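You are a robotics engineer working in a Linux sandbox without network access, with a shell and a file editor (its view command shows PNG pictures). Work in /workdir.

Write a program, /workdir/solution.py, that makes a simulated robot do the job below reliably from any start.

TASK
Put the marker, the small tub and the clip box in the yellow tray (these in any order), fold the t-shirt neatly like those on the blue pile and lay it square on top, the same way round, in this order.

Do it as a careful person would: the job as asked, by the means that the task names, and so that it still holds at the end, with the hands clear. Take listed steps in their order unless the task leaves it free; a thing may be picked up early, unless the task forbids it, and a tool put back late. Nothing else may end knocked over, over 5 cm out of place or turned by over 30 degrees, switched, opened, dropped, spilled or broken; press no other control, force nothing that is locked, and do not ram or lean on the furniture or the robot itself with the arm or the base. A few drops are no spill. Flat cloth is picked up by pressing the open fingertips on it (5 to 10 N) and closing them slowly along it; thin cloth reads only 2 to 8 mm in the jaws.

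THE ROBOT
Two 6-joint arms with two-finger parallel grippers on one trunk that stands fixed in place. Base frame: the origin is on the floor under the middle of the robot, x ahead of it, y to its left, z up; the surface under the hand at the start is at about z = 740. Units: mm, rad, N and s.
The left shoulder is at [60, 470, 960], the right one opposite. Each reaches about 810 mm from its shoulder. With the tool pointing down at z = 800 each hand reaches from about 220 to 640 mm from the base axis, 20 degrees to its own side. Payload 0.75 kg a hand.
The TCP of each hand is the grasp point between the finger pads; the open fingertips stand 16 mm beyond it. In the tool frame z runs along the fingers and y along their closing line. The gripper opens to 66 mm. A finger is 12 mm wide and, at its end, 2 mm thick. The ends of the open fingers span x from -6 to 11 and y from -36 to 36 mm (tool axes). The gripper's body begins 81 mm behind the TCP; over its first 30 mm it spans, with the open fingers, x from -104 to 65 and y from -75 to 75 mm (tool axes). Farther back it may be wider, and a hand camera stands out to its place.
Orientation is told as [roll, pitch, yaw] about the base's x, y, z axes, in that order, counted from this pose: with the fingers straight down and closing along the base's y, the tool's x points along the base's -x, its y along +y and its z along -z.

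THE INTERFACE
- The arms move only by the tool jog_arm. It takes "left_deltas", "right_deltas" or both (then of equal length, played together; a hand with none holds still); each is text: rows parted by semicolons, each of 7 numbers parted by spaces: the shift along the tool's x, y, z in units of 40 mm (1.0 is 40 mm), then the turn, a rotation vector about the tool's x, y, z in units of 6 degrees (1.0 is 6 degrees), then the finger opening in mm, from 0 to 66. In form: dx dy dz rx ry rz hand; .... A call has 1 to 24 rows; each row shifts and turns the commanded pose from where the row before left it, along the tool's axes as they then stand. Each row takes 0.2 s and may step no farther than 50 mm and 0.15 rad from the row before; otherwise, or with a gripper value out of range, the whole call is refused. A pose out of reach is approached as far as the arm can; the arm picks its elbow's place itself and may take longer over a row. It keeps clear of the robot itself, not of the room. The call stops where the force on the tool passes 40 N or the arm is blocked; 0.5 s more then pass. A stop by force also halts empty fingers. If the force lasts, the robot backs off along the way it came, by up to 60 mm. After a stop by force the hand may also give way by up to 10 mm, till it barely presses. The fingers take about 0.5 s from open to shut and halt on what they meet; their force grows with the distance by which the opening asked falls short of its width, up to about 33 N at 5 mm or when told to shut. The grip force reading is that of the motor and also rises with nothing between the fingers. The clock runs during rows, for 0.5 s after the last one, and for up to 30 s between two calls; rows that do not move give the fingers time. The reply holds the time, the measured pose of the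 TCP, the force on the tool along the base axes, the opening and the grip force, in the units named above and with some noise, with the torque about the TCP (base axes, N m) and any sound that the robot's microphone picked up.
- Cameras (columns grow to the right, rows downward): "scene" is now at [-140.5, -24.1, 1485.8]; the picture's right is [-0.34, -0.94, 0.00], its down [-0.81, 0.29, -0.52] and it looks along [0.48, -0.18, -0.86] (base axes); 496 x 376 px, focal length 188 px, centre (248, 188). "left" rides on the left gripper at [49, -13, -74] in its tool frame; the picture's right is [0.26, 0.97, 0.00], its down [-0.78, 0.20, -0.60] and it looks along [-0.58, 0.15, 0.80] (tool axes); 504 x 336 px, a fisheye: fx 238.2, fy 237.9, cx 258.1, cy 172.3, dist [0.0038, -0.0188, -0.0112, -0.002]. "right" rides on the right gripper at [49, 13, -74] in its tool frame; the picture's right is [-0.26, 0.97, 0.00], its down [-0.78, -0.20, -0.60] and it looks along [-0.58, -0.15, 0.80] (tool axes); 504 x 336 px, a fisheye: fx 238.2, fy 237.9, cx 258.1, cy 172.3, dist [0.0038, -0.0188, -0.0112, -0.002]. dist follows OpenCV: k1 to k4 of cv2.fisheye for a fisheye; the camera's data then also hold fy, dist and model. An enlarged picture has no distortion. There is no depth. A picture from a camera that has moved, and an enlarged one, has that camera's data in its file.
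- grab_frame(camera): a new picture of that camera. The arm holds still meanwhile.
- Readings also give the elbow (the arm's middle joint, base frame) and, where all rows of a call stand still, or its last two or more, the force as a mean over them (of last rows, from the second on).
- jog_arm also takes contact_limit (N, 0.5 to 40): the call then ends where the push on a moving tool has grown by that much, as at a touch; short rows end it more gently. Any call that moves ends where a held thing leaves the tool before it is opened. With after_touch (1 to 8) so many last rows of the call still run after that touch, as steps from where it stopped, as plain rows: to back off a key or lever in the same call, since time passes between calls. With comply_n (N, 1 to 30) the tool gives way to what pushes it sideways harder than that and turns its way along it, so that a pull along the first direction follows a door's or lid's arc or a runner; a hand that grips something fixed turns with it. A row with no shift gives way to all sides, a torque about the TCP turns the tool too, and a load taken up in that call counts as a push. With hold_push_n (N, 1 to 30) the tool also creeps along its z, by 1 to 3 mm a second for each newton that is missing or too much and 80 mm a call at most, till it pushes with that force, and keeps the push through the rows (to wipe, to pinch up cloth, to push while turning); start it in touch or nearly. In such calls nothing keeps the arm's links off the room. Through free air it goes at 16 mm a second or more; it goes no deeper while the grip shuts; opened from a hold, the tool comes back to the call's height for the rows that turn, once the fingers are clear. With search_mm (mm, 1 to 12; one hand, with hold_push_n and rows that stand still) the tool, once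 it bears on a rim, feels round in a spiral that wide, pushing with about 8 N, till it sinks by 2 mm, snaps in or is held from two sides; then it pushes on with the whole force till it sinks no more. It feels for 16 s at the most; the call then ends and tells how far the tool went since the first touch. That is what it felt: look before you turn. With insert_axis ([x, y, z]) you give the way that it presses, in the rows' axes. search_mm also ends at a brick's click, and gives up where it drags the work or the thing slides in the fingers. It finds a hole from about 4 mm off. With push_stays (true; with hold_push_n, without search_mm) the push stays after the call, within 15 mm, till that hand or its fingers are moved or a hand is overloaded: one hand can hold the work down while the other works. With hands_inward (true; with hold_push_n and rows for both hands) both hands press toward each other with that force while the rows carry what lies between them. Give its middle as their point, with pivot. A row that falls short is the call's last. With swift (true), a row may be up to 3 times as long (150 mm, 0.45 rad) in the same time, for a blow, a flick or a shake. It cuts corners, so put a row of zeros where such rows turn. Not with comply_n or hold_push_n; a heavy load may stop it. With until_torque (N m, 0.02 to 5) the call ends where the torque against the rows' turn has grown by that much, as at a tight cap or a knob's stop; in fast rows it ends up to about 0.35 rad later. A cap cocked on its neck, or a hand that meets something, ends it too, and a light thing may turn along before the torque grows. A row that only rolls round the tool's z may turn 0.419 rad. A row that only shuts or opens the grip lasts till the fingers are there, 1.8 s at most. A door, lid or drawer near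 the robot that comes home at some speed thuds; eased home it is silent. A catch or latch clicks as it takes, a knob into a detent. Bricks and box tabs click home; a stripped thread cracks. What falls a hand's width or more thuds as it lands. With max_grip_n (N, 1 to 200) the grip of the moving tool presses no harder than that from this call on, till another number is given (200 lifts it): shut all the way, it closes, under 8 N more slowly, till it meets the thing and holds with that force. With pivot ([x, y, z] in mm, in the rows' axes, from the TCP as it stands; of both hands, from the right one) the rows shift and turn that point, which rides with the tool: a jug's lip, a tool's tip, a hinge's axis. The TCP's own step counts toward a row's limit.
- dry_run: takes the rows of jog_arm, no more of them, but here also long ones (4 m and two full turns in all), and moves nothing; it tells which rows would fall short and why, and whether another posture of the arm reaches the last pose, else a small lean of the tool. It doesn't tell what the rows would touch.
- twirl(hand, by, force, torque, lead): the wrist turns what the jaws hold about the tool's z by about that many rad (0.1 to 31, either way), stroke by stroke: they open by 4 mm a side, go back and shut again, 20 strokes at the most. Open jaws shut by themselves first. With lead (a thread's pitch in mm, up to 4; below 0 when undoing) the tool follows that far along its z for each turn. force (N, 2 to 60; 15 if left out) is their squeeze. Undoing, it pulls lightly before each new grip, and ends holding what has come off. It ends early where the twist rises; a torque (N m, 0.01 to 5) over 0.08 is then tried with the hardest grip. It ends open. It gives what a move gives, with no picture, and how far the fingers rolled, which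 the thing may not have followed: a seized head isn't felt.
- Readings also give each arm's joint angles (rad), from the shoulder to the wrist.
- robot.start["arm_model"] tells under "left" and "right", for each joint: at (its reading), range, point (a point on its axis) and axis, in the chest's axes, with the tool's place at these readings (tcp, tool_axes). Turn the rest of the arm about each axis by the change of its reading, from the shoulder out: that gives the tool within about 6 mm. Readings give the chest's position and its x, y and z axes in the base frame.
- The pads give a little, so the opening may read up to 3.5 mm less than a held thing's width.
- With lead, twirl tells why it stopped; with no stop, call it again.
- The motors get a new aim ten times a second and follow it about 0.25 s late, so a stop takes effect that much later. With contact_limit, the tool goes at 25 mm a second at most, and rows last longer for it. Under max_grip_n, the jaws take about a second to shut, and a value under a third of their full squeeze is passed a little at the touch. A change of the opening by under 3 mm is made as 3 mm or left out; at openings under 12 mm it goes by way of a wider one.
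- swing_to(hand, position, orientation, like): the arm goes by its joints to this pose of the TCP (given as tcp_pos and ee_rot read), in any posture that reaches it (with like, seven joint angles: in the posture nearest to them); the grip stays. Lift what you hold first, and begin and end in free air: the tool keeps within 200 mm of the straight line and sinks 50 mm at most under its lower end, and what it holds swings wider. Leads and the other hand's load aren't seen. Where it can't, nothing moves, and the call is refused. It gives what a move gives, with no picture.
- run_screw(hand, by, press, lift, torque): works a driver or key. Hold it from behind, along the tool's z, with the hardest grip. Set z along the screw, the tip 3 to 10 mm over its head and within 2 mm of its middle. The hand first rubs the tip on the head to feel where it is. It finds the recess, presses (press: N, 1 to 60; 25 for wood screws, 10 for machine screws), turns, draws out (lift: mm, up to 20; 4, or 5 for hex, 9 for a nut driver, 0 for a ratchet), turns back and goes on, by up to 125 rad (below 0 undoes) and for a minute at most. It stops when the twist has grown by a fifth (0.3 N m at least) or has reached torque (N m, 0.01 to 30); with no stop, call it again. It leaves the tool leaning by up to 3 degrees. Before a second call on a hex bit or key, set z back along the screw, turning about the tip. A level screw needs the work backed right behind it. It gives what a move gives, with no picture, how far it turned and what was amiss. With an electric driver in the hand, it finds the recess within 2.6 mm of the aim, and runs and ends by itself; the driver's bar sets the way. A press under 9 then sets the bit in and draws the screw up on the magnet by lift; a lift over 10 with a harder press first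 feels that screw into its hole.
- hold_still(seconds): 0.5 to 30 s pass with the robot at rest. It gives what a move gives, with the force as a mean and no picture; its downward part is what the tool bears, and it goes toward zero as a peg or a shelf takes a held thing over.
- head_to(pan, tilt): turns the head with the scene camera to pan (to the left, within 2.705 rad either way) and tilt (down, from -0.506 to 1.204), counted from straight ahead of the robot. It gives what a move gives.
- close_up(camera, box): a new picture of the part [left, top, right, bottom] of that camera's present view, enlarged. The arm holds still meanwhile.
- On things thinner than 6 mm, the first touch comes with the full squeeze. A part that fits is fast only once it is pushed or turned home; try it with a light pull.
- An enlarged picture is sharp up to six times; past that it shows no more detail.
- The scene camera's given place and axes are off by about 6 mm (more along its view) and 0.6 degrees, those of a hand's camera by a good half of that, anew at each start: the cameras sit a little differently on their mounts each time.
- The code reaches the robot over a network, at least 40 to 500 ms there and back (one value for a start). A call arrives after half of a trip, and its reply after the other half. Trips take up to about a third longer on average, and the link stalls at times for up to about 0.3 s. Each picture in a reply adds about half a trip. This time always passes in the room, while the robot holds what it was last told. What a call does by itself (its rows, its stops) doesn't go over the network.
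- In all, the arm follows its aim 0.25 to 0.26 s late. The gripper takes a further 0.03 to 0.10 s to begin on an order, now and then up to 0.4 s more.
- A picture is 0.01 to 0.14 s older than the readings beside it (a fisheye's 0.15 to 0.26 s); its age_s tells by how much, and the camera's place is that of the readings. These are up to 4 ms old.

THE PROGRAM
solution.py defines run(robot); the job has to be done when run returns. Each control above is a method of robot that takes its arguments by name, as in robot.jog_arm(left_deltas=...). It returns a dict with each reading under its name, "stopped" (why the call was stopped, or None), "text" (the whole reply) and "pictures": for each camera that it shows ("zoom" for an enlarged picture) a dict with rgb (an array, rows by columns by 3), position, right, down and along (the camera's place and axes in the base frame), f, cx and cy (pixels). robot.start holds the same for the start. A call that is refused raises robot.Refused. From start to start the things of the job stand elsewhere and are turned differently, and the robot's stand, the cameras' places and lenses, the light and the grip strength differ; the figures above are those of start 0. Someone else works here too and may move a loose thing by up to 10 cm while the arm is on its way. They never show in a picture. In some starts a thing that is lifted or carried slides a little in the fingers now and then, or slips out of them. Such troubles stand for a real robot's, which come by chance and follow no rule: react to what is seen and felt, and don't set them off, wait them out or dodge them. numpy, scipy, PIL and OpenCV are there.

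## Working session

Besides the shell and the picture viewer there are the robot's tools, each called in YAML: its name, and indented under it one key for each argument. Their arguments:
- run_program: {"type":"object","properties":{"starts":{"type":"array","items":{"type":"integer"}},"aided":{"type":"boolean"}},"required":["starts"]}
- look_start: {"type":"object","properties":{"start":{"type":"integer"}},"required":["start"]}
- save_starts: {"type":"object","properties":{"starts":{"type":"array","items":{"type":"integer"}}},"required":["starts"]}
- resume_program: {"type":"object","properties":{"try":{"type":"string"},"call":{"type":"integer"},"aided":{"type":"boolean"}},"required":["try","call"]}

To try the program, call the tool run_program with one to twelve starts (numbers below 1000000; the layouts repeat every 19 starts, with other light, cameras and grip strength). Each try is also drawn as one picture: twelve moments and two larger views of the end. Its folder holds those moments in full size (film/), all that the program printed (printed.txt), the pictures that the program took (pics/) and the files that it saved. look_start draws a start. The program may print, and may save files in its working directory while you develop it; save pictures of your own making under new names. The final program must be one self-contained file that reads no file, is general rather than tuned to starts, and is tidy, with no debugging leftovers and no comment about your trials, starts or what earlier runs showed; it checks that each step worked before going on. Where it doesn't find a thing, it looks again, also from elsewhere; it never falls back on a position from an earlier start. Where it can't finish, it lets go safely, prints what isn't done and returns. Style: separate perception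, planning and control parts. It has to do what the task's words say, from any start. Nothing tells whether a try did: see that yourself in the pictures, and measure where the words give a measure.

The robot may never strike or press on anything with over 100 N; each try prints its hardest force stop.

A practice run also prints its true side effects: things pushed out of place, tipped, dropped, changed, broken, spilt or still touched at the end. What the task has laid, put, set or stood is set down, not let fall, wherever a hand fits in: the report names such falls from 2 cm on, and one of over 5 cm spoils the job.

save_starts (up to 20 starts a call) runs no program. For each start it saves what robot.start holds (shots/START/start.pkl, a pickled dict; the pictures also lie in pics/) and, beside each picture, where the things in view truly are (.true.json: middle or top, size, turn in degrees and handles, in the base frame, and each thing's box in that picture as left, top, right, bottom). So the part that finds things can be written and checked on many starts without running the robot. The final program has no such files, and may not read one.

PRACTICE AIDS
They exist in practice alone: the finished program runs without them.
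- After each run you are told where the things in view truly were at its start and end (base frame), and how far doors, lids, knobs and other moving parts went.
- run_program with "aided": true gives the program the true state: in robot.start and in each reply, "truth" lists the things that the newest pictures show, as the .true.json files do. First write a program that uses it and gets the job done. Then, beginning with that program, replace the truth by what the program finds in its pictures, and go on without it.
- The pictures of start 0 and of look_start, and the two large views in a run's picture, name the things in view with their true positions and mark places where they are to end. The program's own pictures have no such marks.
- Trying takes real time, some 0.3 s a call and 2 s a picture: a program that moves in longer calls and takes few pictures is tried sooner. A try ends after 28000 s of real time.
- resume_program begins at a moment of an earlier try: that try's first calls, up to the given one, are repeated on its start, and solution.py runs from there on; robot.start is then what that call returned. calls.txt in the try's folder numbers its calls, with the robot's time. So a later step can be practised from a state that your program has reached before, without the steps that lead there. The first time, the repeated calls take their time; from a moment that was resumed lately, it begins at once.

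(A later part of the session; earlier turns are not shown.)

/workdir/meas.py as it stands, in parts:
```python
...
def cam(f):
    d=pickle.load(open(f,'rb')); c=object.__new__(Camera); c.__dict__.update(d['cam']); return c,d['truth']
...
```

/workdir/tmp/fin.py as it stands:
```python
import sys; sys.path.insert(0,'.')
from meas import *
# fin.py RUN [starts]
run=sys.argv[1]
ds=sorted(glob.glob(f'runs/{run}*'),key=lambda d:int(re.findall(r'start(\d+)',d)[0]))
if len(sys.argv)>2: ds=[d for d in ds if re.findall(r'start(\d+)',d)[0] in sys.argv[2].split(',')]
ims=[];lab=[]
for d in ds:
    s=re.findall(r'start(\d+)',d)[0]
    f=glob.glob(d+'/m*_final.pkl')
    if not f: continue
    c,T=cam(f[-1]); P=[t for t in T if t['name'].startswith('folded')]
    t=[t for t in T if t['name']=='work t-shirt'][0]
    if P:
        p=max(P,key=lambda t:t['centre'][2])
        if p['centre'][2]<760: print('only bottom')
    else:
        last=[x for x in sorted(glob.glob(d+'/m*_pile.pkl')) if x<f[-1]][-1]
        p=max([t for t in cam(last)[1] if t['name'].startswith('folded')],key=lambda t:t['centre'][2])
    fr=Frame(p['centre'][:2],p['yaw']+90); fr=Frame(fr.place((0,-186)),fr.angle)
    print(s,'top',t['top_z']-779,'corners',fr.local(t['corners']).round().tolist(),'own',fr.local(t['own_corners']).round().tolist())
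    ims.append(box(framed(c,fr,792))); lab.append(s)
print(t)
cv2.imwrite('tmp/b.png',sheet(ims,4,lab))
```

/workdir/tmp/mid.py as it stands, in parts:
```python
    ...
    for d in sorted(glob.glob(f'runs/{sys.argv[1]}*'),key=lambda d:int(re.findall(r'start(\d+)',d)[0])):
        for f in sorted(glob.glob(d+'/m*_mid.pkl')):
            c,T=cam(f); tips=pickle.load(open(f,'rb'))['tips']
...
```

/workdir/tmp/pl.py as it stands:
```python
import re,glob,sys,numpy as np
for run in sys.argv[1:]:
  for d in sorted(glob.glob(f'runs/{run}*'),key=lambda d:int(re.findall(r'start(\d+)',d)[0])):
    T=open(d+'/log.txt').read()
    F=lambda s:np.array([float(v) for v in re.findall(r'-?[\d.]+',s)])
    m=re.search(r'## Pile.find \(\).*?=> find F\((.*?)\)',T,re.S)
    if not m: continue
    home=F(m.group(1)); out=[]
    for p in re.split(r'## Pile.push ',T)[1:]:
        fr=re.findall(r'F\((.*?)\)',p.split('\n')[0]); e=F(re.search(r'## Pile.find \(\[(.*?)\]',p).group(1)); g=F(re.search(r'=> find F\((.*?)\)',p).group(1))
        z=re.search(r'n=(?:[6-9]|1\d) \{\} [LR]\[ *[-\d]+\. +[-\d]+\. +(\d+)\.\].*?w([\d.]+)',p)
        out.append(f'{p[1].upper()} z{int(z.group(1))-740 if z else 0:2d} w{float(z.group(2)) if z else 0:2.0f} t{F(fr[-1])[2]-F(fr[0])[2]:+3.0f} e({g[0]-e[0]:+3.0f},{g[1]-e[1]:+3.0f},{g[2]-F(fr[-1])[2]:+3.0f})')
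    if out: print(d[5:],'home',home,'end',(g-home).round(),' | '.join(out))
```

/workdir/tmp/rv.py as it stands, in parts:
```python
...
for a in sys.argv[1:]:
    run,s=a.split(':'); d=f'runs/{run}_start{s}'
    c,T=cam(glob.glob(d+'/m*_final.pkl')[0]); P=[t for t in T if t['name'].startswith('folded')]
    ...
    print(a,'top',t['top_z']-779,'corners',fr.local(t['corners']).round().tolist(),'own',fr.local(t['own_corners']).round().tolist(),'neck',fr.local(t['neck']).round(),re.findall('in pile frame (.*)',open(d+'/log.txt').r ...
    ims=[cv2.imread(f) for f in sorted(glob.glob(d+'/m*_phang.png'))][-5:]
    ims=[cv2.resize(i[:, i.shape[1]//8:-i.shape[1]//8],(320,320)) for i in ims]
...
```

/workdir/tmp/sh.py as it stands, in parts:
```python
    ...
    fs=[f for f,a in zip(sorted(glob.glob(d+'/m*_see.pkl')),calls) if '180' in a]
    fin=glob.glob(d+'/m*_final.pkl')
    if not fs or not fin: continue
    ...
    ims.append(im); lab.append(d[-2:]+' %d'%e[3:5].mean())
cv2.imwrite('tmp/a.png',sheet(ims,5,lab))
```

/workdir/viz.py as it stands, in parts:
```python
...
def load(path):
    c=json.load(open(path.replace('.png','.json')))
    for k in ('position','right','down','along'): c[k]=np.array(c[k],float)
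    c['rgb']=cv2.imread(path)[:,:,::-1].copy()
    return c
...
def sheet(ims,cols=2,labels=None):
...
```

run_program:
  starts: [79,80,81,82,83,84,85,86,87,88,89,90]
  aided: true

```text
start 79: the program ran to its end; ended at 461 s after 289 calls; force stops 0; side effects: none; picture: runs/033_start79/film.png
truly, at the start (base frame, mm): marker middle [569.0, 117.0, 750.0], turned -92.0 degrees; yellow tray top [346.0, 233.0, 744.0], turned -90.0 degrees; small tub middle [494.0, 239.0, 763.0], turned -80.0 degrees; clip box middle [497.0, 126.0, 754.0], turned -131.0 degrees; work t-shirt middle [543.0, -171.0, 757.0], its own corners (two of the hem, then the upper outer ends) [[769.0, -449.0, 742.0], [292.0, -436.0, 742.0], [457.0, 14.0, 743.0], [637.0, 0.0, 741.0]], the middle of its top edge [566.0, -48.0, 776.0], 49% lying open; yellow tray middle [346.0, 233.0, 755.0], turned -90.0 degrees
truly, at the end (base frame, mm): marker middle [396.0, 237.0, 754.0], turned -91.0 degrees; yellow tray top [355.0, 236.0, 744.0], turned -89.0 degrees; small tub middle [324.0, 290.0, 767.0], turned -85.0 degrees; clip box middle [333.0, 190.0, 758.0], turned -88.0 degrees; work t-shirt middle [570.0, -728.0, 789.0], its own corners (two of the hem, then the upper outer ends) [[690.0, -614.0, 781.0], [676.0, -716.0, 788.0], [633.0, -676.0, 780.0], [614.0, -765.0, 788.0]], the middle of its top edge [747.0, -665.0, 781.0], 31% lying open; yellow tray middle [355.0, 236.0, 755.0], turned -89.0 degrees; folded blue t-shirt middle [590.0, -713.0, 769.0], turned -77.0 degrees; folded blue t-shirt middle [603.0, -709.0, 749.0], turned -79.0 degrees

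start 80: the program ran to its end; ended at 376 s after 320 calls; force stops 2, the hardest at 40 N; side effects: none; picture: runs/033_start80/film.png
truly, at the start (base frame, mm): marker middle [609.0, 145.0, 750.0], turned -73.0 degrees; yellow tray top [362.0, 210.0, 744.0], turned -90.0 degrees; small tub middle [505.0, 238.0, 763.0], turned -73.0 degrees; clip box middle [497.0, 127.0, 754.0], turned -101.0 degrees; work t-shirt middle [543.0, -171.0, 757.0], its own corners (two of the hem, then the upper outer ends) [[769.0, -450.0, 742.0], [291.0, -436.0, 742.0], [457.0, 14.0, 743.0], [637.0, -1.0, 741.0]], the middle of its top edge [566.0, -48.0, 776.0], 49% lying open; yellow tray middle [362.0, 210.0, 755.0], turned -90.0 degrees
truly, at the end (base frame, mm): marker middle [402.0, 214.0, 754.0], turned -92.0 degrees; yellow tray top [361.0, 211.0, 744.0], turned -90.0 degrees; small tub middle [333.0, 264.0, 767.0], turned -84.0 degrees; clip box middle [337.0, 167.0, 758.0], turned -90.0 degrees; work t-shirt middle [534.0, -741.0, 789.0], its own corners (two of the hem, then the upper outer ends) [[667.0, -594.0, 784.0], [614.0, -722.0, 784.0], [609.0, -690.0, 780.0], [581.0, -779.0, 789.0]], the middle of its top edge [715.0, -678.0, 781.0], 31% lying open; yellow tray middle [361.0, 211.0, 755.0], turned -90.0 degrees; folded blue t-shirt middle [552.0, -731.0, 769.0], turned -78.0 degrees; folded blue t-shirt middle [565.0, -724.0, 749.0], turned -80.0 degrees

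start 81: the program ran to its end; ended at 461 s after 300 calls; force stops 1, the hardest at 40 N; side effects: none; picture: runs/033_start81/film.png
truly, at the start (base frame, mm): marker middle [654.0, 100.0, 750.0], turned -79.0 degrees; yellow tray top [372.0, 147.0, 744.0], turned -89.0 degrees; small tub middle [512.0, 208.0, 763.0], turned -58.0 degrees; clip box middle [518.0, 118.0, 754.0], turned -90.0 degrees; work t-shirt middle [543.0, -171.0, 757.0], its own corners (two of the hem, then the upper outer ends) [[769.0, -450.0, 742.0], [291.0, -436.0, 742.0], [457.0, 14.0, 743.0], [637.0, -1.0, 741.0]], the middle of its top edge [566.0, -48.0, 776.0], 49% lying open; yellow tray middle [372.0, 147.0, 755.0], turned -89.0 degrees
truly, at the end (base frame, mm): marker middle [404.0, 156.0, 754.0], turned -92.0 degrees; yellow tray top [365.0, 151.0, 744.0], turned -90.0 degrees; small tub middle [339.0, 200.0, 767.0], turned -73.0 degrees; clip box middle [343.0, 102.0, 758.0], turned -90.0 degrees; work t-shirt middle [540.0, -701.0, 790.0], its own corners (two of the hem, then the upper outer ends) [[689.0, -681.0, 781.0], [663.0, -738.0, 781.0], [617.0, -689.0, 780.0], [644.0, -666.0, 780.0]], the middle of its top edge [720.0, -711.0, 781.0], 30% lying open; folded blue t-shirt middle [544.0, -701.0, 769.0], turned -101.0 degrees; folded blue t-shirt middle [559.0, -706.0, 749.0], turned -102.0 degrees; yellow tray middle [365.0, 151.0, 755.0], turned -90.0 degrees

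start 82: the program ran to its end; ended at 341 s after 281 calls; force stops 0; side effects: none; picture: runs/033_start82/film.png
truly, at the start (base frame, mm): marker middle [624.0, 193.0, 750.0], turned -71.0 degrees; yellow tray top [365.0, 190.0, 744.0], turned -90.0 degrees; small tub middle [505.0, 253.0, 763.0], turned -78.0 degrees; clip box middle [510.0, 139.0, 754.0], turned -102.0 degrees; work t-shirt middle [543.0, -171.0, 757.0], its own corners (two of the hem, then the upper outer ends) [[769.0, -449.0, 742.0], [292.0, -436.0, 742.0], [457.0, 14.0, 743.0], [637.0, 0.0, 741.0]], the middle of its top edge [566.0, -48.0, 776.0], 49% lying open; yellow tray middle [365.0, 190.0, 755.0], turned -90.0 degrees
truly, at the end (base frame, mm): marker middle [403.0, 182.0, 754.0], turned -91.0 degrees; yellow tray top [366.0, 189.0, 744.0], turned -90.0 degrees; small tub middle [341.0, 242.0, 767.0], turned -91.0 degrees; clip box middle [342.0, 143.0, 758.0], turned -88.0 degrees; work t-shirt middle [576.0, -752.0, 791.0], its own corners (two of the hem, then the upper outer ends) [[690.0, -629.0, 784.0], [670.0, -728.0, 791.0], [619.0, -685.0, 780.0], [655.0, -774.0, 789.0]], the middle of its top edge [760.0, -698.0, 781.0], 30% lying open; yellow tray middle [366.0, 189.0, 755.0], turned -90.0 degrees; folded blue t-shirt middle [588.0, -746.0, 769.0], turned -74.0 degrees; folded blue t-shirt middle [601.0, -744.0, 749.0], turned -76.0 degrees

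start 83: the program ran to its end; ended at 344 s after 284 calls; force stops 1, the hardest at 40 N; side effects: none; picture: runs/033_start83/film.png
truly, at the start (base frame, mm): marker middle [575.0, 169.0, 750.0], turned -88.0 degrees; yellow tray top [344.0, 221.0, 744.0], turned -91.0 degrees; small tub middle [502.0, 232.0, 763.0], turned -48.0 degrees; clip box middle [497.0, 105.0, 754.0], turned -73.0 degrees; work t-shirt middle [543.0, -171.0, 757.0], its own corners (two of the hem, then the upper outer ends) [[769.0, -449.0, 742.0], [292.0, -436.0, 742.0], [457.0, 14.0, 743.0], [637.0, 0.0, 741.0]], the middle of its top edge [566.0, -48.0, 776.0], 49% lying open; yellow tray middle [344.0, 221.0, 755.0], turned -91.0 degrees
truly, at the end (base frame, mm): marker middle [383.0, 221.0, 754.0], turned -91.0 degrees; yellow tray top [347.0, 216.0, 744.0], turned -91.0 degrees; small tub middle [314.0, 267.0, 767.0], turned -56.0 degrees; clip box middle [326.0, 172.0, 758.0], turned -90.0 degrees; work t-shirt middle [527.0, -758.0, 790.0], its own corners (two of the hem, then the upper outer ends) [[676.0, -682.0, 782.0], [634.0, -780.0, 790.0], [608.0, -721.0, 780.0], [586.0, -802.0, 788.0]], the middle of its top edge [721.0, -759.0, 781.0], 31% lying open; yellow tray middle [347.0, 216.0, 755.0], turned -91.0 degrees; folded blue t-shirt middle [536.0, -751.0, 769.0], turned -95.0 degrees; folded blue t-shirt middle [552.0, -761.0, 749.0], turned -97.0 degrees

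start 84: the program ran to its end; ended at 449 s after 290 calls; force stops 0; side effects: none; picture: runs/033_start84/film.png
truly, at the start (base frame, mm): marker middle [607.0, 118.0, 750.0], turned -75.0 degrees; yellow tray top [351.0, 147.0, 744.0], turned -90.0 degrees; small tub middle [510.0, 242.0, 763.0], turned -72.0 degrees; clip box middle [497.0, 83.0, 754.0], turned -129.0 degrees; work t-shirt middle [543.0, -171.0, 757.0], its own corners (two of the hem, then the upper outer ends) [[769.0, -449.0, 742.0], [292.0, -436.0, 742.0], [457.0, 14.0, 743.0], [637.0, 0.0, 741.0]], the middle of its top edge [566.0, -48.0, 776.0], 49% lying open; yellow tray middle [351.0, 147.0, 755.0], turned -90.0 degrees
truly, at the end (base frame, mm): marker middle [393.0, 150.0, 754.0], turned -94.0 degrees; yellow tray top [353.0, 146.0, 744.0], turned -90.0 degrees; small tub middle [325.0, 199.0, 767.0], turned -91.0 degrees; clip box middle [327.0, 102.0, 758.0], turned -90.0 degrees; work t-shirt middle [592.0, -747.0, 790.0], its own corners (two of the hem, then the upper outer ends) [[739.0, -682.0, 785.0], [663.0, -789.0, 796.0], [666.0, -708.0, 780.0], [651.0, -800.0, 797.0]], the middle of its top edge [788.0, -765.0, 781.0], 31% lying open; yellow tray middle [353.0, 146.0, 755.0], turned -90.0 degrees; folded blue t-shirt middle [616.0, -744.0, 769.0], turned -96.0 degrees

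start 85: the program ran to its end; ended at 343 s after 276 calls; force stops 1, the hardest at 40 N; side effects: none; picture: runs/033_start85/film.png
truly, at the start (base frame, mm): marker middle [611.0, 139.0, 750.0], turned -60.0 degrees; yellow tray top [363.0, 180.0, 744.0], turned -95.0 degrees; small tub middle [508.0, 205.0, 763.0], turned -96.0 degrees; clip box middle [516.0, 125.0, 754.0], turned -87.0 degrees; work t-shirt middle [543.0, -171.0, 757.0], its own corners (two of the hem, then the upper outer ends) [[769.0, -449.0, 742.0], [292.0, -436.0, 742.0], [457.0, 14.0, 743.0], [637.0, 0.0, 741.0]], the middle of its top edge [566.0, -48.0, 776.0], 49% lying open; yellow tray middle [363.0, 180.0, 755.0], turned -95.0 degrees
truly, at the end (base frame, mm): marker middle [412.0, 178.0, 754.0], turned -95.0 degrees; yellow tray top [371.0, 178.0, 744.0], turned -95.0 degrees; small tub middle [348.0, 233.0, 767.0], turned -105.0 degrees; clip box middle [344.0, 132.0, 758.0], turned -94.0 degrees; work t-shirt middle [516.0, -723.0, 790.0], its own corners (two of the hem, then the upper outer ends) [[661.0, -702.0, 781.0], [627.0, -774.0, 788.0], [588.0, -691.0, 780.0], [551.0, -787.0, 789.0]], the middle of its top edge [704.0, -749.0, 781.0], 30% lying open; folded blue t-shirt middle [533.0, -715.0, 769.0], turned -102.0 degrees; yellow tray middle [371.0, 178.0, 755.0], turned -95.0 degrees; folded blue t-shirt middle [547.0, -717.0, 749.0], turned -104.0 degrees

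start 86: the program ran to its end; ended at 435 s after 317 calls; force stops 2, the hardest at 40 N; side effects: none; picture: runs/033_start86/film.png
truly, at the start (base frame, mm): marker middle [663.0, 112.0, 750.0], turned -53.0 degrees; yellow tray top [344.0, 156.0, 744.0], turned -89.0 degrees; small tub middle [493.0, 211.0, 763.0], turned -82.0 degrees; clip box middle [498.0, 63.0, 754.0], turned -114.0 degrees; work t-shirt middle [543.0, -171.0, 757.0], its own corners (two of the hem, then the upper outer ends) [[769.0, -450.0, 742.0], [291.0, -436.0, 742.0], [457.0, 14.0, 743.0], [637.0, -1.0, 741.0]], the middle of its top edge [566.0, -48.0, 776.0], 49% lying open; yellow tray middle [344.0, 156.0, 755.0], turned -89.0 degrees
truly, at the end (base frame, mm): marker middle [386.0, 158.0, 754.0], turned -94.0 degrees; yellow tray top [349.0, 155.0, 744.0], turned -90.0 degrees; small tub middle [322.0, 211.0, 767.0], turned -104.0 degrees; clip box middle [325.0, 112.0, 758.0], turned -90.0 degrees; work t-shirt middle [585.0, -721.0, 791.0], its own corners (two of the hem, then the upper outer ends) [[751.0, -678.0, 783.0], [673.0, -752.0, 790.0], [659.0, -702.0, 780.0], [608.0, -785.0, 789.0]], the middle of its top edge [778.0, -751.0, 781.0], 30% lying open; yellow tray middle [349.0, 155.0, 755.0], turned -90.0 degrees; folded blue t-shirt middle [604.0, -719.0, 769.0], turned -106.0 degrees; folded blue t-shirt middle [619.0, -717.0, 749.0], turned -108.0 degrees

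start 87: the program ran to its end; ended at 415 s after 279 calls; force stops 2, the hardest at 40 N; side effects: none; picture: runs/033_start87/film.png
truly, at the start (base frame, mm): marker middle [647.0, 130.0, 750.0], turned -104.0 degrees; yellow tray top [355.0, 179.0, 744.0], turned -95.0 degrees; small tub middle [510.0, 251.0, 763.0], turned -66.0 degrees; clip box middle [512.0, 145.0, 754.0], turned -102.0 degrees; work t-shirt middle [543.0, -171.0, 757.0], its own corners (two of the hem, then the upper outer ends) [[769.0, -449.0, 742.0], [292.0, -436.0, 742.0], [457.0, 14.0, 743.0], [637.0, 0.0, 741.0]], the middle of its top edge [566.0, -48.0, 776.0], 49% lying open; yellow tray middle [355.0, 179.0, 755.0], turned -95.0 degrees
truly, at the end (base frame, mm): marker middle [388.0, 175.0, 754.0], turned -93.0 degrees; yellow tray top [352.0, 180.0, 744.0], turned -95.0 degrees; small tub middle [327.0, 231.0, 767.0], turned -81.0 degrees; clip box middle [324.0, 137.0, 758.0], turned -94.0 degrees; work t-shirt middle [609.0, -727.0, 790.0], its own corners (two of the hem, then the upper outer ends) [[733.0, -653.0, 784.0], [708.0, -732.0, 792.0], [656.0, -679.0, 780.0], [670.0, -767.0, 790.0]], the middle of its top edge [806.0, -723.0, 781.0], 31% lying open; yellow tray middle [352.0, 180.0, 755.0], turned -95.0 degrees; folded blue t-shirt middle [632.0, -716.0, 769.0], turned -85.0 degrees

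start 88: the program ran to its end; ended at 374 s after 293 calls; force stops 0; side effects: none; picture: runs/033_start88/film.png
truly, at the start (base frame, mm): marker middle [583.0, 180.0, 750.0], turned -80.0 degrees; yellow tray top [341.0, 148.0, 744.0], turned -90.0 degrees; small tub middle [494.0, 215.0, 763.0], turned -68.0 degrees; clip box middle [510.0, 115.0, 754.0], turned -120.0 degrees; work t-shirt middle [543.0, -171.0, 757.0], its own corners (two of the hem, then the upper outer ends) [[769.0, -450.0, 742.0], [291.0, -436.0, 742.0], [457.0, 14.0, 743.0], [637.0, -1.0, 741.0]], the middle of its top edge [566.0, -48.0, 776.0], 49% lying open; yellow tray middle [341.0, 148.0, 755.0], turned -90.0 degrees
truly, at the end (base frame, mm): marker middle [369.0, 150.0, 754.0], turned -89.0 degrees; yellow tray top [332.0, 151.0, 744.0], turned -90.0 degrees; small tub middle [302.0, 201.0, 767.0], turned -84.0 degrees; clip box middle [307.0, 108.0, 758.0], turned -91.0 degrees; work t-shirt middle [605.0, -746.0, 790.0], its own corners (two of the hem, then the upper outer ends) [[704.0, -669.0, 784.0], [733.0, -765.0, 781.0], [672.0, -704.0, 780.0], [666.0, -780.0, 787.0]], the middle of its top edge [789.0, -713.0, 781.0], 31% lying open; yellow tray middle [332.0, 151.0, 755.0], turned -90.0 degrees; folded blue t-shirt middle [621.0, -737.0, 769.0], turned -83.0 degrees

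start 89: the program ran to its end; ended at 347 s after 287 calls; force stops 0; side effects: none; picture: runs/033_start89/film.png
truly, at the start (base frame, mm): marker middle [650.0, 169.0, 750.0], turned -111.0 degrees; yellow tray top [356.0, 181.0, 744.0], turned -93.0 degrees; small tub middle [513.0, 242.0, 763.0], turned -96.0 degrees; clip box middle [493.0, 75.0, 754.0], turned -129.0 degrees; work t-shirt middle [543.0, -171.0, 757.0], its own corners (two of the hem, then the upper outer ends) [[769.0, -450.0, 742.0], [291.0, -436.0, 742.0], [457.0, 14.0, 743.0], [637.0, -1.0, 741.0]], the middle of its top edge [566.0, -48.0, 776.0], 49% lying open; yellow tray middle [356.0, 181.0, 755.0], turned -93.0 degrees
truly, at the end (base frame, mm): marker middle [385.0, 184.0, 754.0], turned -91.0 degrees; yellow tray top [346.0, 184.0, 744.0], turned -93.0 degrees; small tub middle [317.0, 244.0, 767.0], turned -111.0 degrees; clip box middle [321.0, 144.0, 758.0], turned -92.0 degrees; work t-shirt middle [476.0, -748.0, 790.0], its own corners (two of the hem, then the upper outer ends) [[604.0, -650.0, 791.0], [575.0, -742.0, 783.0], [529.0, -689.0, 780.0], [529.0, -784.0, 793.0]], the middle of its top edge [658.0, -696.0, 781.0], 29% lying open; folded blue t-shirt middle [494.0, -738.0, 769.0], turned -76.0 degrees; yellow tray middle [346.0, 184.0, 755.0], turned -93.0 degrees; folded blue t-shirt middle [508.0, -733.0, 749.0], turned -78.0 degrees

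start 90: the program ran to its end; ended at 455 s after 300 calls; force stops 2, the hardest at 40 N; side effects: none; picture: runs/033_start90/film.png
truly, at the start (base frame, mm): marker middle [619.0, 189.0, 750.0], turned -68.0 degrees; yellow tray top [376.0, 238.0, 744.0], turned -91.0 degrees; small tub middle [513.0, 254.0, 763.0], turned -90.0 degrees; clip box middle [504.0, 75.0, 754.0], turned -117.0 degrees; work t-shirt middle [543.0, -171.0, 757.0], its own corners (two of the hem, then the upper outer ends) [[769.0, -449.0, 742.0], [292.0, -436.0, 742.0], [457.0, 14.0, 743.0], [637.0, 0.0, 741.0]], the middle of its top edge [566.0, -48.0, 776.0], 49% lying open; yellow tray middle [376.0, 238.0, 755.0], turned -91.0 degrees
truly, at the end (base frame, mm): marker middle [421.0, 231.0, 754.0], turned -91.0 degrees; yellow tray top [387.0, 234.0, 744.0], turned -91.0 degrees; small tub middle [358.0, 285.0, 767.0], turned -94.0 degrees; clip box middle [363.0, 187.0, 758.0], turned -92.0 degrees; work t-shirt middle [591.0, -715.0, 790.0], its own corners (two of the hem, then the upper outer ends) [[730.0, -659.0, 785.0], [674.0, -702.0, 784.0], [675.0, -675.0, 780.0], [616.0, -774.0, 789.0]], the middle of its top edge [789.0, -722.0, 781.0], 30% lying open; yellow tray middle [387.0, 234.0, 755.0], turned -91.0 degrees; folded blue t-shirt middle [615.0, -708.0, 769.0], turned -96.0 degrees; folded blue t-shirt middle [631.0, -715.0, 749.0], turned -99.0 degrees
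```

```bash
cd /workdir; ls -la --time-style=full-iso runs/032_start67/log.txt runs/033_start79/log.txt runs/033_start79/m01_cal.pkl | cut -c30-; python3 tmp/fin.py 033 | head -12; python3 tmp/pl.py 033; grep -H "limit at" runs/033*/log.txt | cut -c1-260; for s in $(seq 79 90); do echo $s $(grep -E "DROOP|SKEW" runs/033_start$s/log.txt) $(grep EDGE runs/033_start$s/log.txt | tail -1) $(grep LAID runs/033_start$s/log.txt | sed 's/.*frame//'); done
```

```text
4 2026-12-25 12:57:26.312790449 +0000 runs/032_start67/log.txt
6 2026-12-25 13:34:22.720883933 +0000 runs/033_start79/log.txt
5 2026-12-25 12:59:07.070398895 +0000 runs/033_start79/m01_cal.pkl
79 top 39.0 corners [[-142.0, 372.0], [-143.0, 32.0], [141.0, 42.0], [151.0, 362.0]] own [[76.0, 64.0], [-21.0, 103.0], [28.0, 135.0], [-54.0, 175.0]]
80 top 49.0 corners [[-133.0, 377.0], [-150.0, 40.0], [138.0, 27.0], [151.0, 353.0]] own [[111.0, 43.0], [-3.0, 123.0], [28.0, 121.0], [-52.0, 168.0]]
81 top 47.0 corners [[-139.0, 347.0], [-141.0, 26.0], [130.0, 30.0], [133.0, 363.0]] own [[49.0, 46.0], [-14.0, 63.0], [26.0, 117.0], [54.0, 94.0]]
82 top 59.0 corners [[-136.0, 340.0], [-144.0, 29.0], [149.0, 25.0], [144.0, 352.0]] own [[85.0, 55.0], [-4.0, 102.0], [51.0, 138.0], [-46.0, 129.0]]
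83 top 34.0 corners [[-142.0, 360.0], [-145.0, 14.0], [156.0, 25.0], [135.0, 364.0]] own [[87.0, 53.0], [-15.0, 86.0], [42.0, 116.0], [-42.0, 130.0]]
84 top 39.0 corners [[-136.0, 384.0], [-147.0, 30.0], [143.0, 26.0], [148.0, 362.0]] own [[77.0, 70.0], [-40.0, 134.0], [41.0, 140.0], [-51.0, 145.0]]
85 top 45.0 corners [[-137.0, 367.0], [-155.0, 33.0], [127.0, 27.0], [141.0, 358.0]] own [[39.0, 63.0], [-36.0, 82.0], [35.0, 136.0], [-67.0, 154.0]]
86 top 39.0 corners [[-144.0, 370.0], [-141.0, 26.0], [134.0, 25.0], [143.0, 360.0]] own [[79.0, 55.0], [-13.0, 111.0], [32.0, 137.0], [-61.0, 165.0]]
87 top 38.0 corners [[-131.0, 384.0], [-143.0, 26.0], [133.0, 27.0], [152.0, 356.0]] own [[61.0, 79.0], [-16.0, 110.0], [41.0, 157.0], [-49.0, 151.0]]
88 top 49.0 corners [[-137.0, 366.0], [-147.0, 27.0], [142.0, 32.0], [146.0, 372.0]] own [[59.0, 95.0], [-40.0, 78.0], [27.0, 131.0], [-48.0, 146.0]]
89 top 55.0 corners [[-132.0, 347.0], [-150.0, 37.0], [132.0, 26.0], [147.0, 362.0]] own [[62.0, 58.0], [-21.0, 107.0], [41.0, 141.0], [-50.0, 163.0]]
90 top 43.0 corners [[-145.0, 368.0], [-152.0, 33.0], [123.0, 20.0], [140.0, 366.0]] own [[61.0, 76.0], [13.0, 128.0], [39.0, 130.0], [-64.0, 179.0]]
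033_start79 home [ 589.  -718.     9.8] end [-5. 13.  4.] L z 4 w66 t+18 e( -1, +2, +3) | R z 7 w66 t+28 e( -1, +1, -0) | R z 7 w66 t -3 e( -3, +4, +0) | R z 5 w66 t-14 e( -3,+14, +2)
033_start80 home [ 560.  -732.     8.5] end [-6.  8.  3.] L z 2 w66 t+17 e( +1, +0, +1) | R z 6 w66 t+25 e( -2, -3, -2) | R z 7 w14 t +2 e( -2, +1, -2) | R z 7 w66 t -9 e(-43,+155, +9) | R z 7 w66 t -9 e(-18,+72, +3) | R z 7 w66 t -3 e( -2, +9, +0)
033_start81 home [ 542.  -706.   -14.2] end [1. 5. 5.] L z10 w66 t+20 e( -0,+40, -7) | R z 6 w66 t+35 e( +0, -5, +2) | R z 6 w66 t-14 e( -2, +6, +2) | R z 5 w66 t-31 e( +2, +6, +2)
033_start82 home [ 592.  -759.    12.7] end [-9. 12.  3.] L z 5 w66 t+16 e( -1, -7, +3) | R z 7 w66 t+27 e( -3, -7, -3) | R z 7 w13 t +4 e( -3, +1, -3) | R z 5 w13 t -8 e( -4,+14, -0)
033_start83 home [ 535.  -760.    -6.8] end [1. 1. 3.] L z 6 w66 t+17 e( -1, +1, +2) | R z 4 w66 t+26 e( -1, +0, +2) | R z 4 w66 t-10 e(-54,+146,+11) | R z 4 w66 t-13 e( +1, +1, +3) | R z 4 w66 t-23 e( -1, +1, +2)
033_start84 home [ 631.  -750.   -10.7] end [-17.   3.   7.] L z 3 w66 t+25 e( -6, +2, +4) | R z 6 w14 t+36 e(+13,+15, +5) | R z 5 w14 t-26 e(-11, +2, -4) | R z 6 w14 t-21 e( -8, +5, +0)
033_start85 home [ 532.  -719.   -16.2] end [4. 0. 3.] L z 7 w66 t+20 e( -3, +0, +0) | R z 6 w66 t+30 e( -3, +2, -0) | R z 5 w66 t-10 e( +2, -2, +1) | R z 6 w66 t-32 e( +3, +2, -0)
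033_start86 home [ 611.  -732.   -10.1] end [-5. 16. -4.] L z 4 w66 t+22 e( +2,+37, -8) | R z 7 w14 t+43 e( +3, +4, +0) | R z 6 w66 t-13 e(-93,+157,+13) | R z 5 w66 t-13 e( +3, -0, +1) | R z 8 w14 t-34 e( -6,+17, -5)
033_start87 home [ 629.  -719.     2.1] end [ 6. -4.  3.] L z 5 w66 t+22 e( -2, +8, +3) | R z 4 w14 t+32 e( -7,+35, +2) | R z 5 w66 t-12 e(-38,+66, +8) | R z 5 w66 t-14 e( +3, -1, +2) | R z 8 w66 t-19 e( +2, -4, +2)
033_start88 home [ 619.  -741.     5.7] end [3. 4. 2.] L z 4 w66 t+19 e( -2, +2, +3) | R z 5 w14 t+30 e(+14,+19, +3) | R z 6 w66 t-16 e( +1, +4, +3) | R z 6 w66 t-18 e( +0, +4, +3)
033_start89 home [ 499.  -738.    14.5] end [-5.  3.  0.] L z 6 w14 t+11 e( +1, +2, +5) | R z 4 w66 t+14 e( -5, +6, +0) | R z 6 w14 t +7 e( -0, -1, +1) | R z 7 w14 t -2 e( -5, +3, +0)
033_start90 home [ 637.  -721.     1.1] end [-16.  18.  -5.] L z 4 w66 t+23 e( -1,+33, -6) | R z 5 w14 t+41 e( -9,+22, -4) | R z 6 w66 t -3 e( +4, -3, +1) | R z 6 w14 t-30 e(-17,+19, -7)
runs/033_start80/log.txt:  #279 t=331.7 r=2090 n=14 {} R[ 472. -406.  747.] e[0. 0. 0.] a[0. 0. 0.] F[-0. -1.  0.] w66.0 stopped in row 3 (right hand): the force on the tool passed its limit at 40 N (the readings are from after the stop); the commanded pose is
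runs/033_start80/log.txt:  #288 t=343.8 r=2122 n=14 {} R[ 522. -517.  747.] e[0. 0. 0.] a[0. 0. 0.] F[-1. -2.  2.] w66.0 stopped in row 11 (right hand): the force on the tool passed its limit at 40 N (the readings are from after the stop); the commanded pose i
runs/033_start81/log.txt:  #250 t=383.7 r=1959 n=8 {} L[395. -73. 750.] e[0. 0. 0.] a[0. 0. 0.] F[ 1. -2.  0.] w65.7 stopped in row 7 (left hand): the force on the tool passed its limit at 40 N (the readings are from after the stop); the commanded pose is now 
runs/033_start83/log.txt:  #244 t=295.4 r=1815 n=14 {} R[ 416. -301.  744.] e[0. 0. 0.] a[0. 0. 0.] F[-1. -1.  0.] w65.6 stopped in row 5 (right hand): the force on the tool passed its limit at 40 N (the readings are from after the stop); the commanded pose is
runs/033_start85/log.txt:  #225 t=278.8 r=1760 n=8 {} L[ 361. -116.  747.] e[0. 0. 0.] a[0. 0. 0.] F[ 6. -9.  4.] w65.8 stopped in row 8 (left hand): the force on the tool passed its limit at 40 N (the readings are from after the stop); the commanded pose is n
runs/033_start86/log.txt:  #259 t=351.5 r=1778 n=8 {} L[392. -71. 744.] e[0. 0. 0.] a[0. 0. 0.] F[-4.  5.  0.] w65.6 stopped in row 7 (left hand): the force on the tool passed its limit at 40 N (the readings are from after the stop); the commanded pose is now 
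runs/033_start86/log.txt:  #277 t=379.3 r=1892 n=14 {} R[ 416. -259.  746.] e[0. 0. 0.] a[0. 0. 0.] F[0. 0. 0.] w65.6 stopped in row 4 (right hand): the force on the tool passed its limit at 40 N (the readings are from after the stop); the commanded pose is no
runs/033_start87/log.txt:  #231 t=341.3 r=1793 n=14 {} R[ 349. -295.  744.] e[0. 0. 0.] a[0. 0. 0.] F[-1. -2.  1.] w14.0 stopped in row 14 (right hand): the force on the tool passed its limit at 40 N (the readings are from after the stop); the commanded pose i
runs/033_start87/log.txt:  #239 t=355.5 r=1855 n=14 {} R[ 480. -330.  745.] e[0. 0. 0.] a[0. 0. 0.] F[-1. -1. -0.] w66.1 stopped in row 11 (right hand): the force on the tool passed its limit at 40 N (the readings are from after the stop); the commanded pose i
runs/033_start90/log.txt:  #249 t=377.9 r=1991 n=8 {} L[379. -77. 744.] e[0. 0. 0.] a[0. 0. 0.] F[ 3. -4. -0.] w65.8 stopped in row 8 (left hand): the force on the tool passed its limit at 40 N (the readings are from after the stop); the commanded pose is now 
runs/033_start90/log.txt:  #259 t=394.5 r=2062 n=14 {} R[ 336. -288.  745.] e[0. 0. 0.] a[0. 0. 0.] F[-2. -2.  1.] w14.3 stopped in row 14 (right hand): the force on the tool passed its limit at 40 N (the readings are from after the stop); the commanded pose i
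79 DROOP 5.3 DROOP 9.7 SKEW 6.7 dz -5.4 EDGE 382.0 383 381 [14.2 -8. ] 3.6
80 DROOP 6.3 DROOP 9.0 SKEW -5.3 dz -10.7 EDGE 382.8 389 377 [ 22.5 -15.7] 5.1
81 DROOP 7.7 DROOP 10.0 SKEW -1.5 dz 3.5 EDGE 371.4 367 376 [ 17.1 -15.2] 3.1
82 DROOP 2.7 SKEW -0.9 dz -6.7 EDGE 386.0 394 378 [ 17. -26.3] 2.9
83 DROOP 2.0 SKEW -10.9 dz 1.0 EDGE 388.3 392 384 [ 6.6 -24.8] 0.8
84 DROOP 2.0 SKEW 3.0 dz -5.7 EDGE 388.4 390 386 [ -3.4 -16.4] -0.5
85 DROOP 2.7 SKEW 16.4 dz -4.6 EDGE 376.0 376 376 [ -6.6 -19.5] -1.3
86 DROOP 13.0 DROOP 4.7 SKEW 15.9 dz -6.9 EDGE 379.5 385 374 [ 18.7 -20.6] 2.3
87 DROOP 0.7 SKEW 16.3 dz 16.3 EDGE 391.0 391 391 [-19.1 -18. ] -5.1
88 DROOP 28.7 DROOP 7.7 SKEW 6.3 dz -11.8 EDGE 377.0 370 384 [ -1.1 -10.6] 0.1
89 DROOP 5.7 DROOP 3.7 SKEW 10.7 dz -8.5 EDGE 377.2 384 370 [ 5.2 -12.8] 0.7
90 DROOP 21.3 DROOP 6.3 SKEW 13.5 dz -10.8 EDGE 385.0 388 382 [ 1. -19.2] -0.3
```

View /workdir/tmp/b.png

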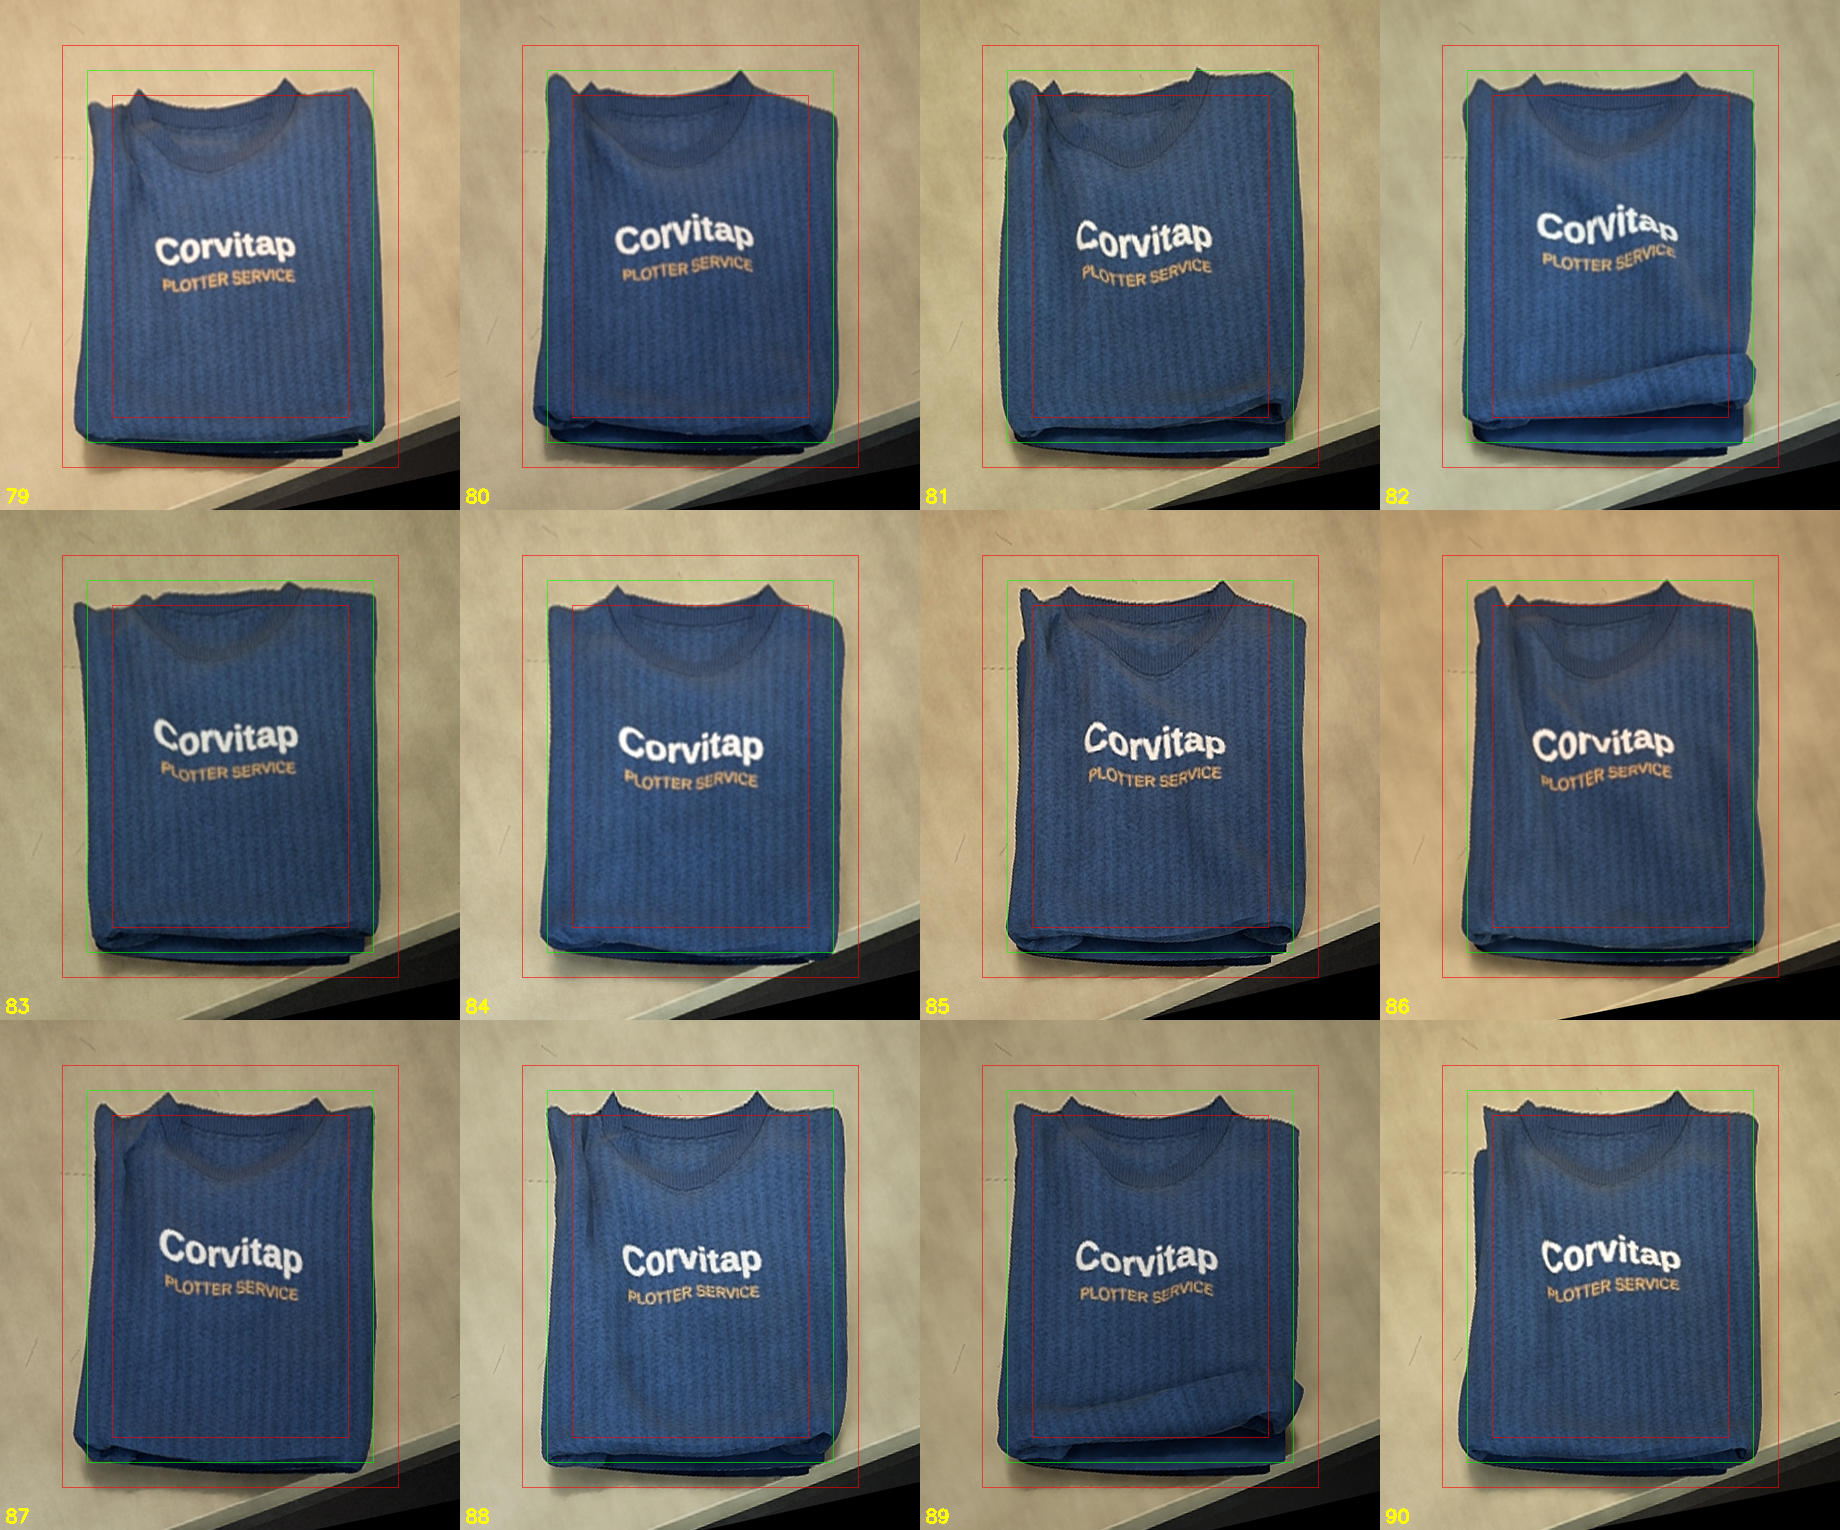

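```bash
cd /workdir && cat > tmp/rv2.py <<'E'
# rv2.py run:start ... -> tmp/a.png : hang + stages + final
import sys; sys.path.insert(0,'.')
from meas import *
rows=[]; W=340
gam=lambda im:np.clip(255*(im/255.)**0.65,0,255).astype(np.uint8)
for a in sys.argv[1:]:
    run,s=a.split(':'); d=f'runs/{run}_start{s}'
    c,T=cam(glob.glob(d+'/m*_final.pkl')[0])
    ims=[pickle.load(open(f,'rb'))['cam']['rgb'][:,:,::-1] for f in glob.glob(d+'/m*_mid.pkl')[:1]]+[cv2.imread(f) for f in sorted(glob.glob(d+'/m*_phang.png'))][-4:]+[c.rgb[:,:,::-1]]
    ims=[cv2.resize(gam(i[:, i.shape[1]//8:-i.shape[1]//8]),(W,W),interpolation=cv2.INTER_AREA) for i in ims]
    ims=[np.zeros((W,W,3),np.uint8)]*(6-len(ims))+ims
    r=np.hstack(ims); cv2.putText(r,a,(5,25),0,0.8,(0,255,255),2); rows.append(r)
cv2.imwrite('tmp/a.png',np.vstack(rows))
E
python3 tmp/rv2.py 033:82 033:89 033:81 033:84 033:87
python3 - <<'E'
import cv2,glob,numpy as np
from viz import sheet
fs=sorted(glob.glob('runs/032_start67/m*.png')); ims=[cv2.resize(cv2.imread(f),(400,280),interpolation=cv2.INTER_AREA) for f in fs]
ims=[np.clip(255*(im/255.)**0.7,0,255).astype(np.uint8) for im in ims]
cv2.imwrite('tmp/b.png',sheet(ims,4,[f[-6:-4] for f in fs]))
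E
grep -v "^  #" runs/032_start67/log.txt | cut -c1-250
```

```text
a {'name': 'work t-shirt', 'centre': [450.0, 106.0, 740.0], 'corners': [[272.0, -266.0, 753.0], [665.0, -214.0, 860.0], [740.0, 308.0, 743.0], [247.0, 366.0, 742.0]], 'top_z': 878.0, 'own_corners': [[279.0, -258.0, 761.0], [665.0, -214.0, 860.0], [73
b {'name': 'work t-shirt', 'centre': [450.0, 107.0, 738.0], 'corners': [[272.0, -266.0, 753.0], [665.0, -202.0, 864.0], [740.0, 308.0, 743.0], [247.0, 366.0, 742.0]], 'top_z': 881.0, 'own_corners': [[280.0, -258.0, 761.0], [665.0, -202.0, 864.0], [73
c {'name': 'work t-shirt', 'centre': [448.0, 98.0, 740.0], 'corners': [[242.0, 360.0, 736.0], [270.0, -267.0, 752.0], [672.0, -214.0, 851.0], [739.0, 285.0, 743.0]], 'top_z': 878.0, 'own_corners': [[278.0, -260.0, 761.0], [663.0, -221.0, 846.0], [732
d {'name': 'work t-shirt', 'centre': [448.0, 99.0, 738.0], 'corners': [[242.0, 360.0, 736.0], [270.0, -267.0, 752.0], [675.0, -186.0, 847.0], [739.0, 285.0, 743.0]], 'top_z': 880.0, 'own_corners': [[278.0, -260.0, 761.0], [675.0, -186.0, 847.0], [732
e {'name': 'work t-shirt', 'centre': [448.0, 96.0, 743.0], 'corners': [[243.0, 360.0, 737.0], [274.0, -273.0, 753.0], [672.0, -179.0, 878.0], [740.0, 282.0, 743.0]], 'top_z': 915.0, 'own_corners': [[281.0, -265.0, 761.0], [672.0, -179.0, 878.0], [733
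f {'name': 'work t-shirt', 'centre': [445.0, 96.0, 738.0], 'corners': [[243.0, 361.0, 737.0], [274.0, -273.0, 753.0], [585.0, -236.0, 756.0], [740.0, 282.0, 743.0]], 'top_z': 883.0, 'own_corners': [[281.0, -265.0, 761.0], [609.0, -171.0, 857.0], [733
g {'name': 'work t-shirt', 'centre': [446.0, 95.0, 734.0], 'corners': [[243.0, 361.0, 737.0], [274.0, -273.0, 753.0], [593.0, -236.0, 748.0], [741.0, 278.0, 743.0]], 'top_z': 783.0, 'own_corners': [[281.0, -265.0, 761.0], [595.0, -186.0, 742.0], [734
h {'name': 'work t-shirt', 'centre': [446.0, 95.0, 734.0], 'corners': [[243.0, 361.0, 737.0], [274.0, -273.0, 753.0], [593.0, -236.0, 748.0], [741.0, 278.0, 743.0]], 'top_z': 783.0, 'own_corners': [[281.0, -265.0, 761.0], [595.0, -186.0, 742.0], [734
i {'name': 'work t-shirt', 'centre': [446.0, 95.0, 734.0], 'corners': [[243.0, 361.0, 737.0], [274.0, -273.0, 753.0], [593.0, -236.0, 748.0], [741.0, 278.0, 743.0]], 'top_z': 783.0, 'own_corners': [[281.0, -265.0, 761.0], [595.0, -186.0, 742.0], [734
```

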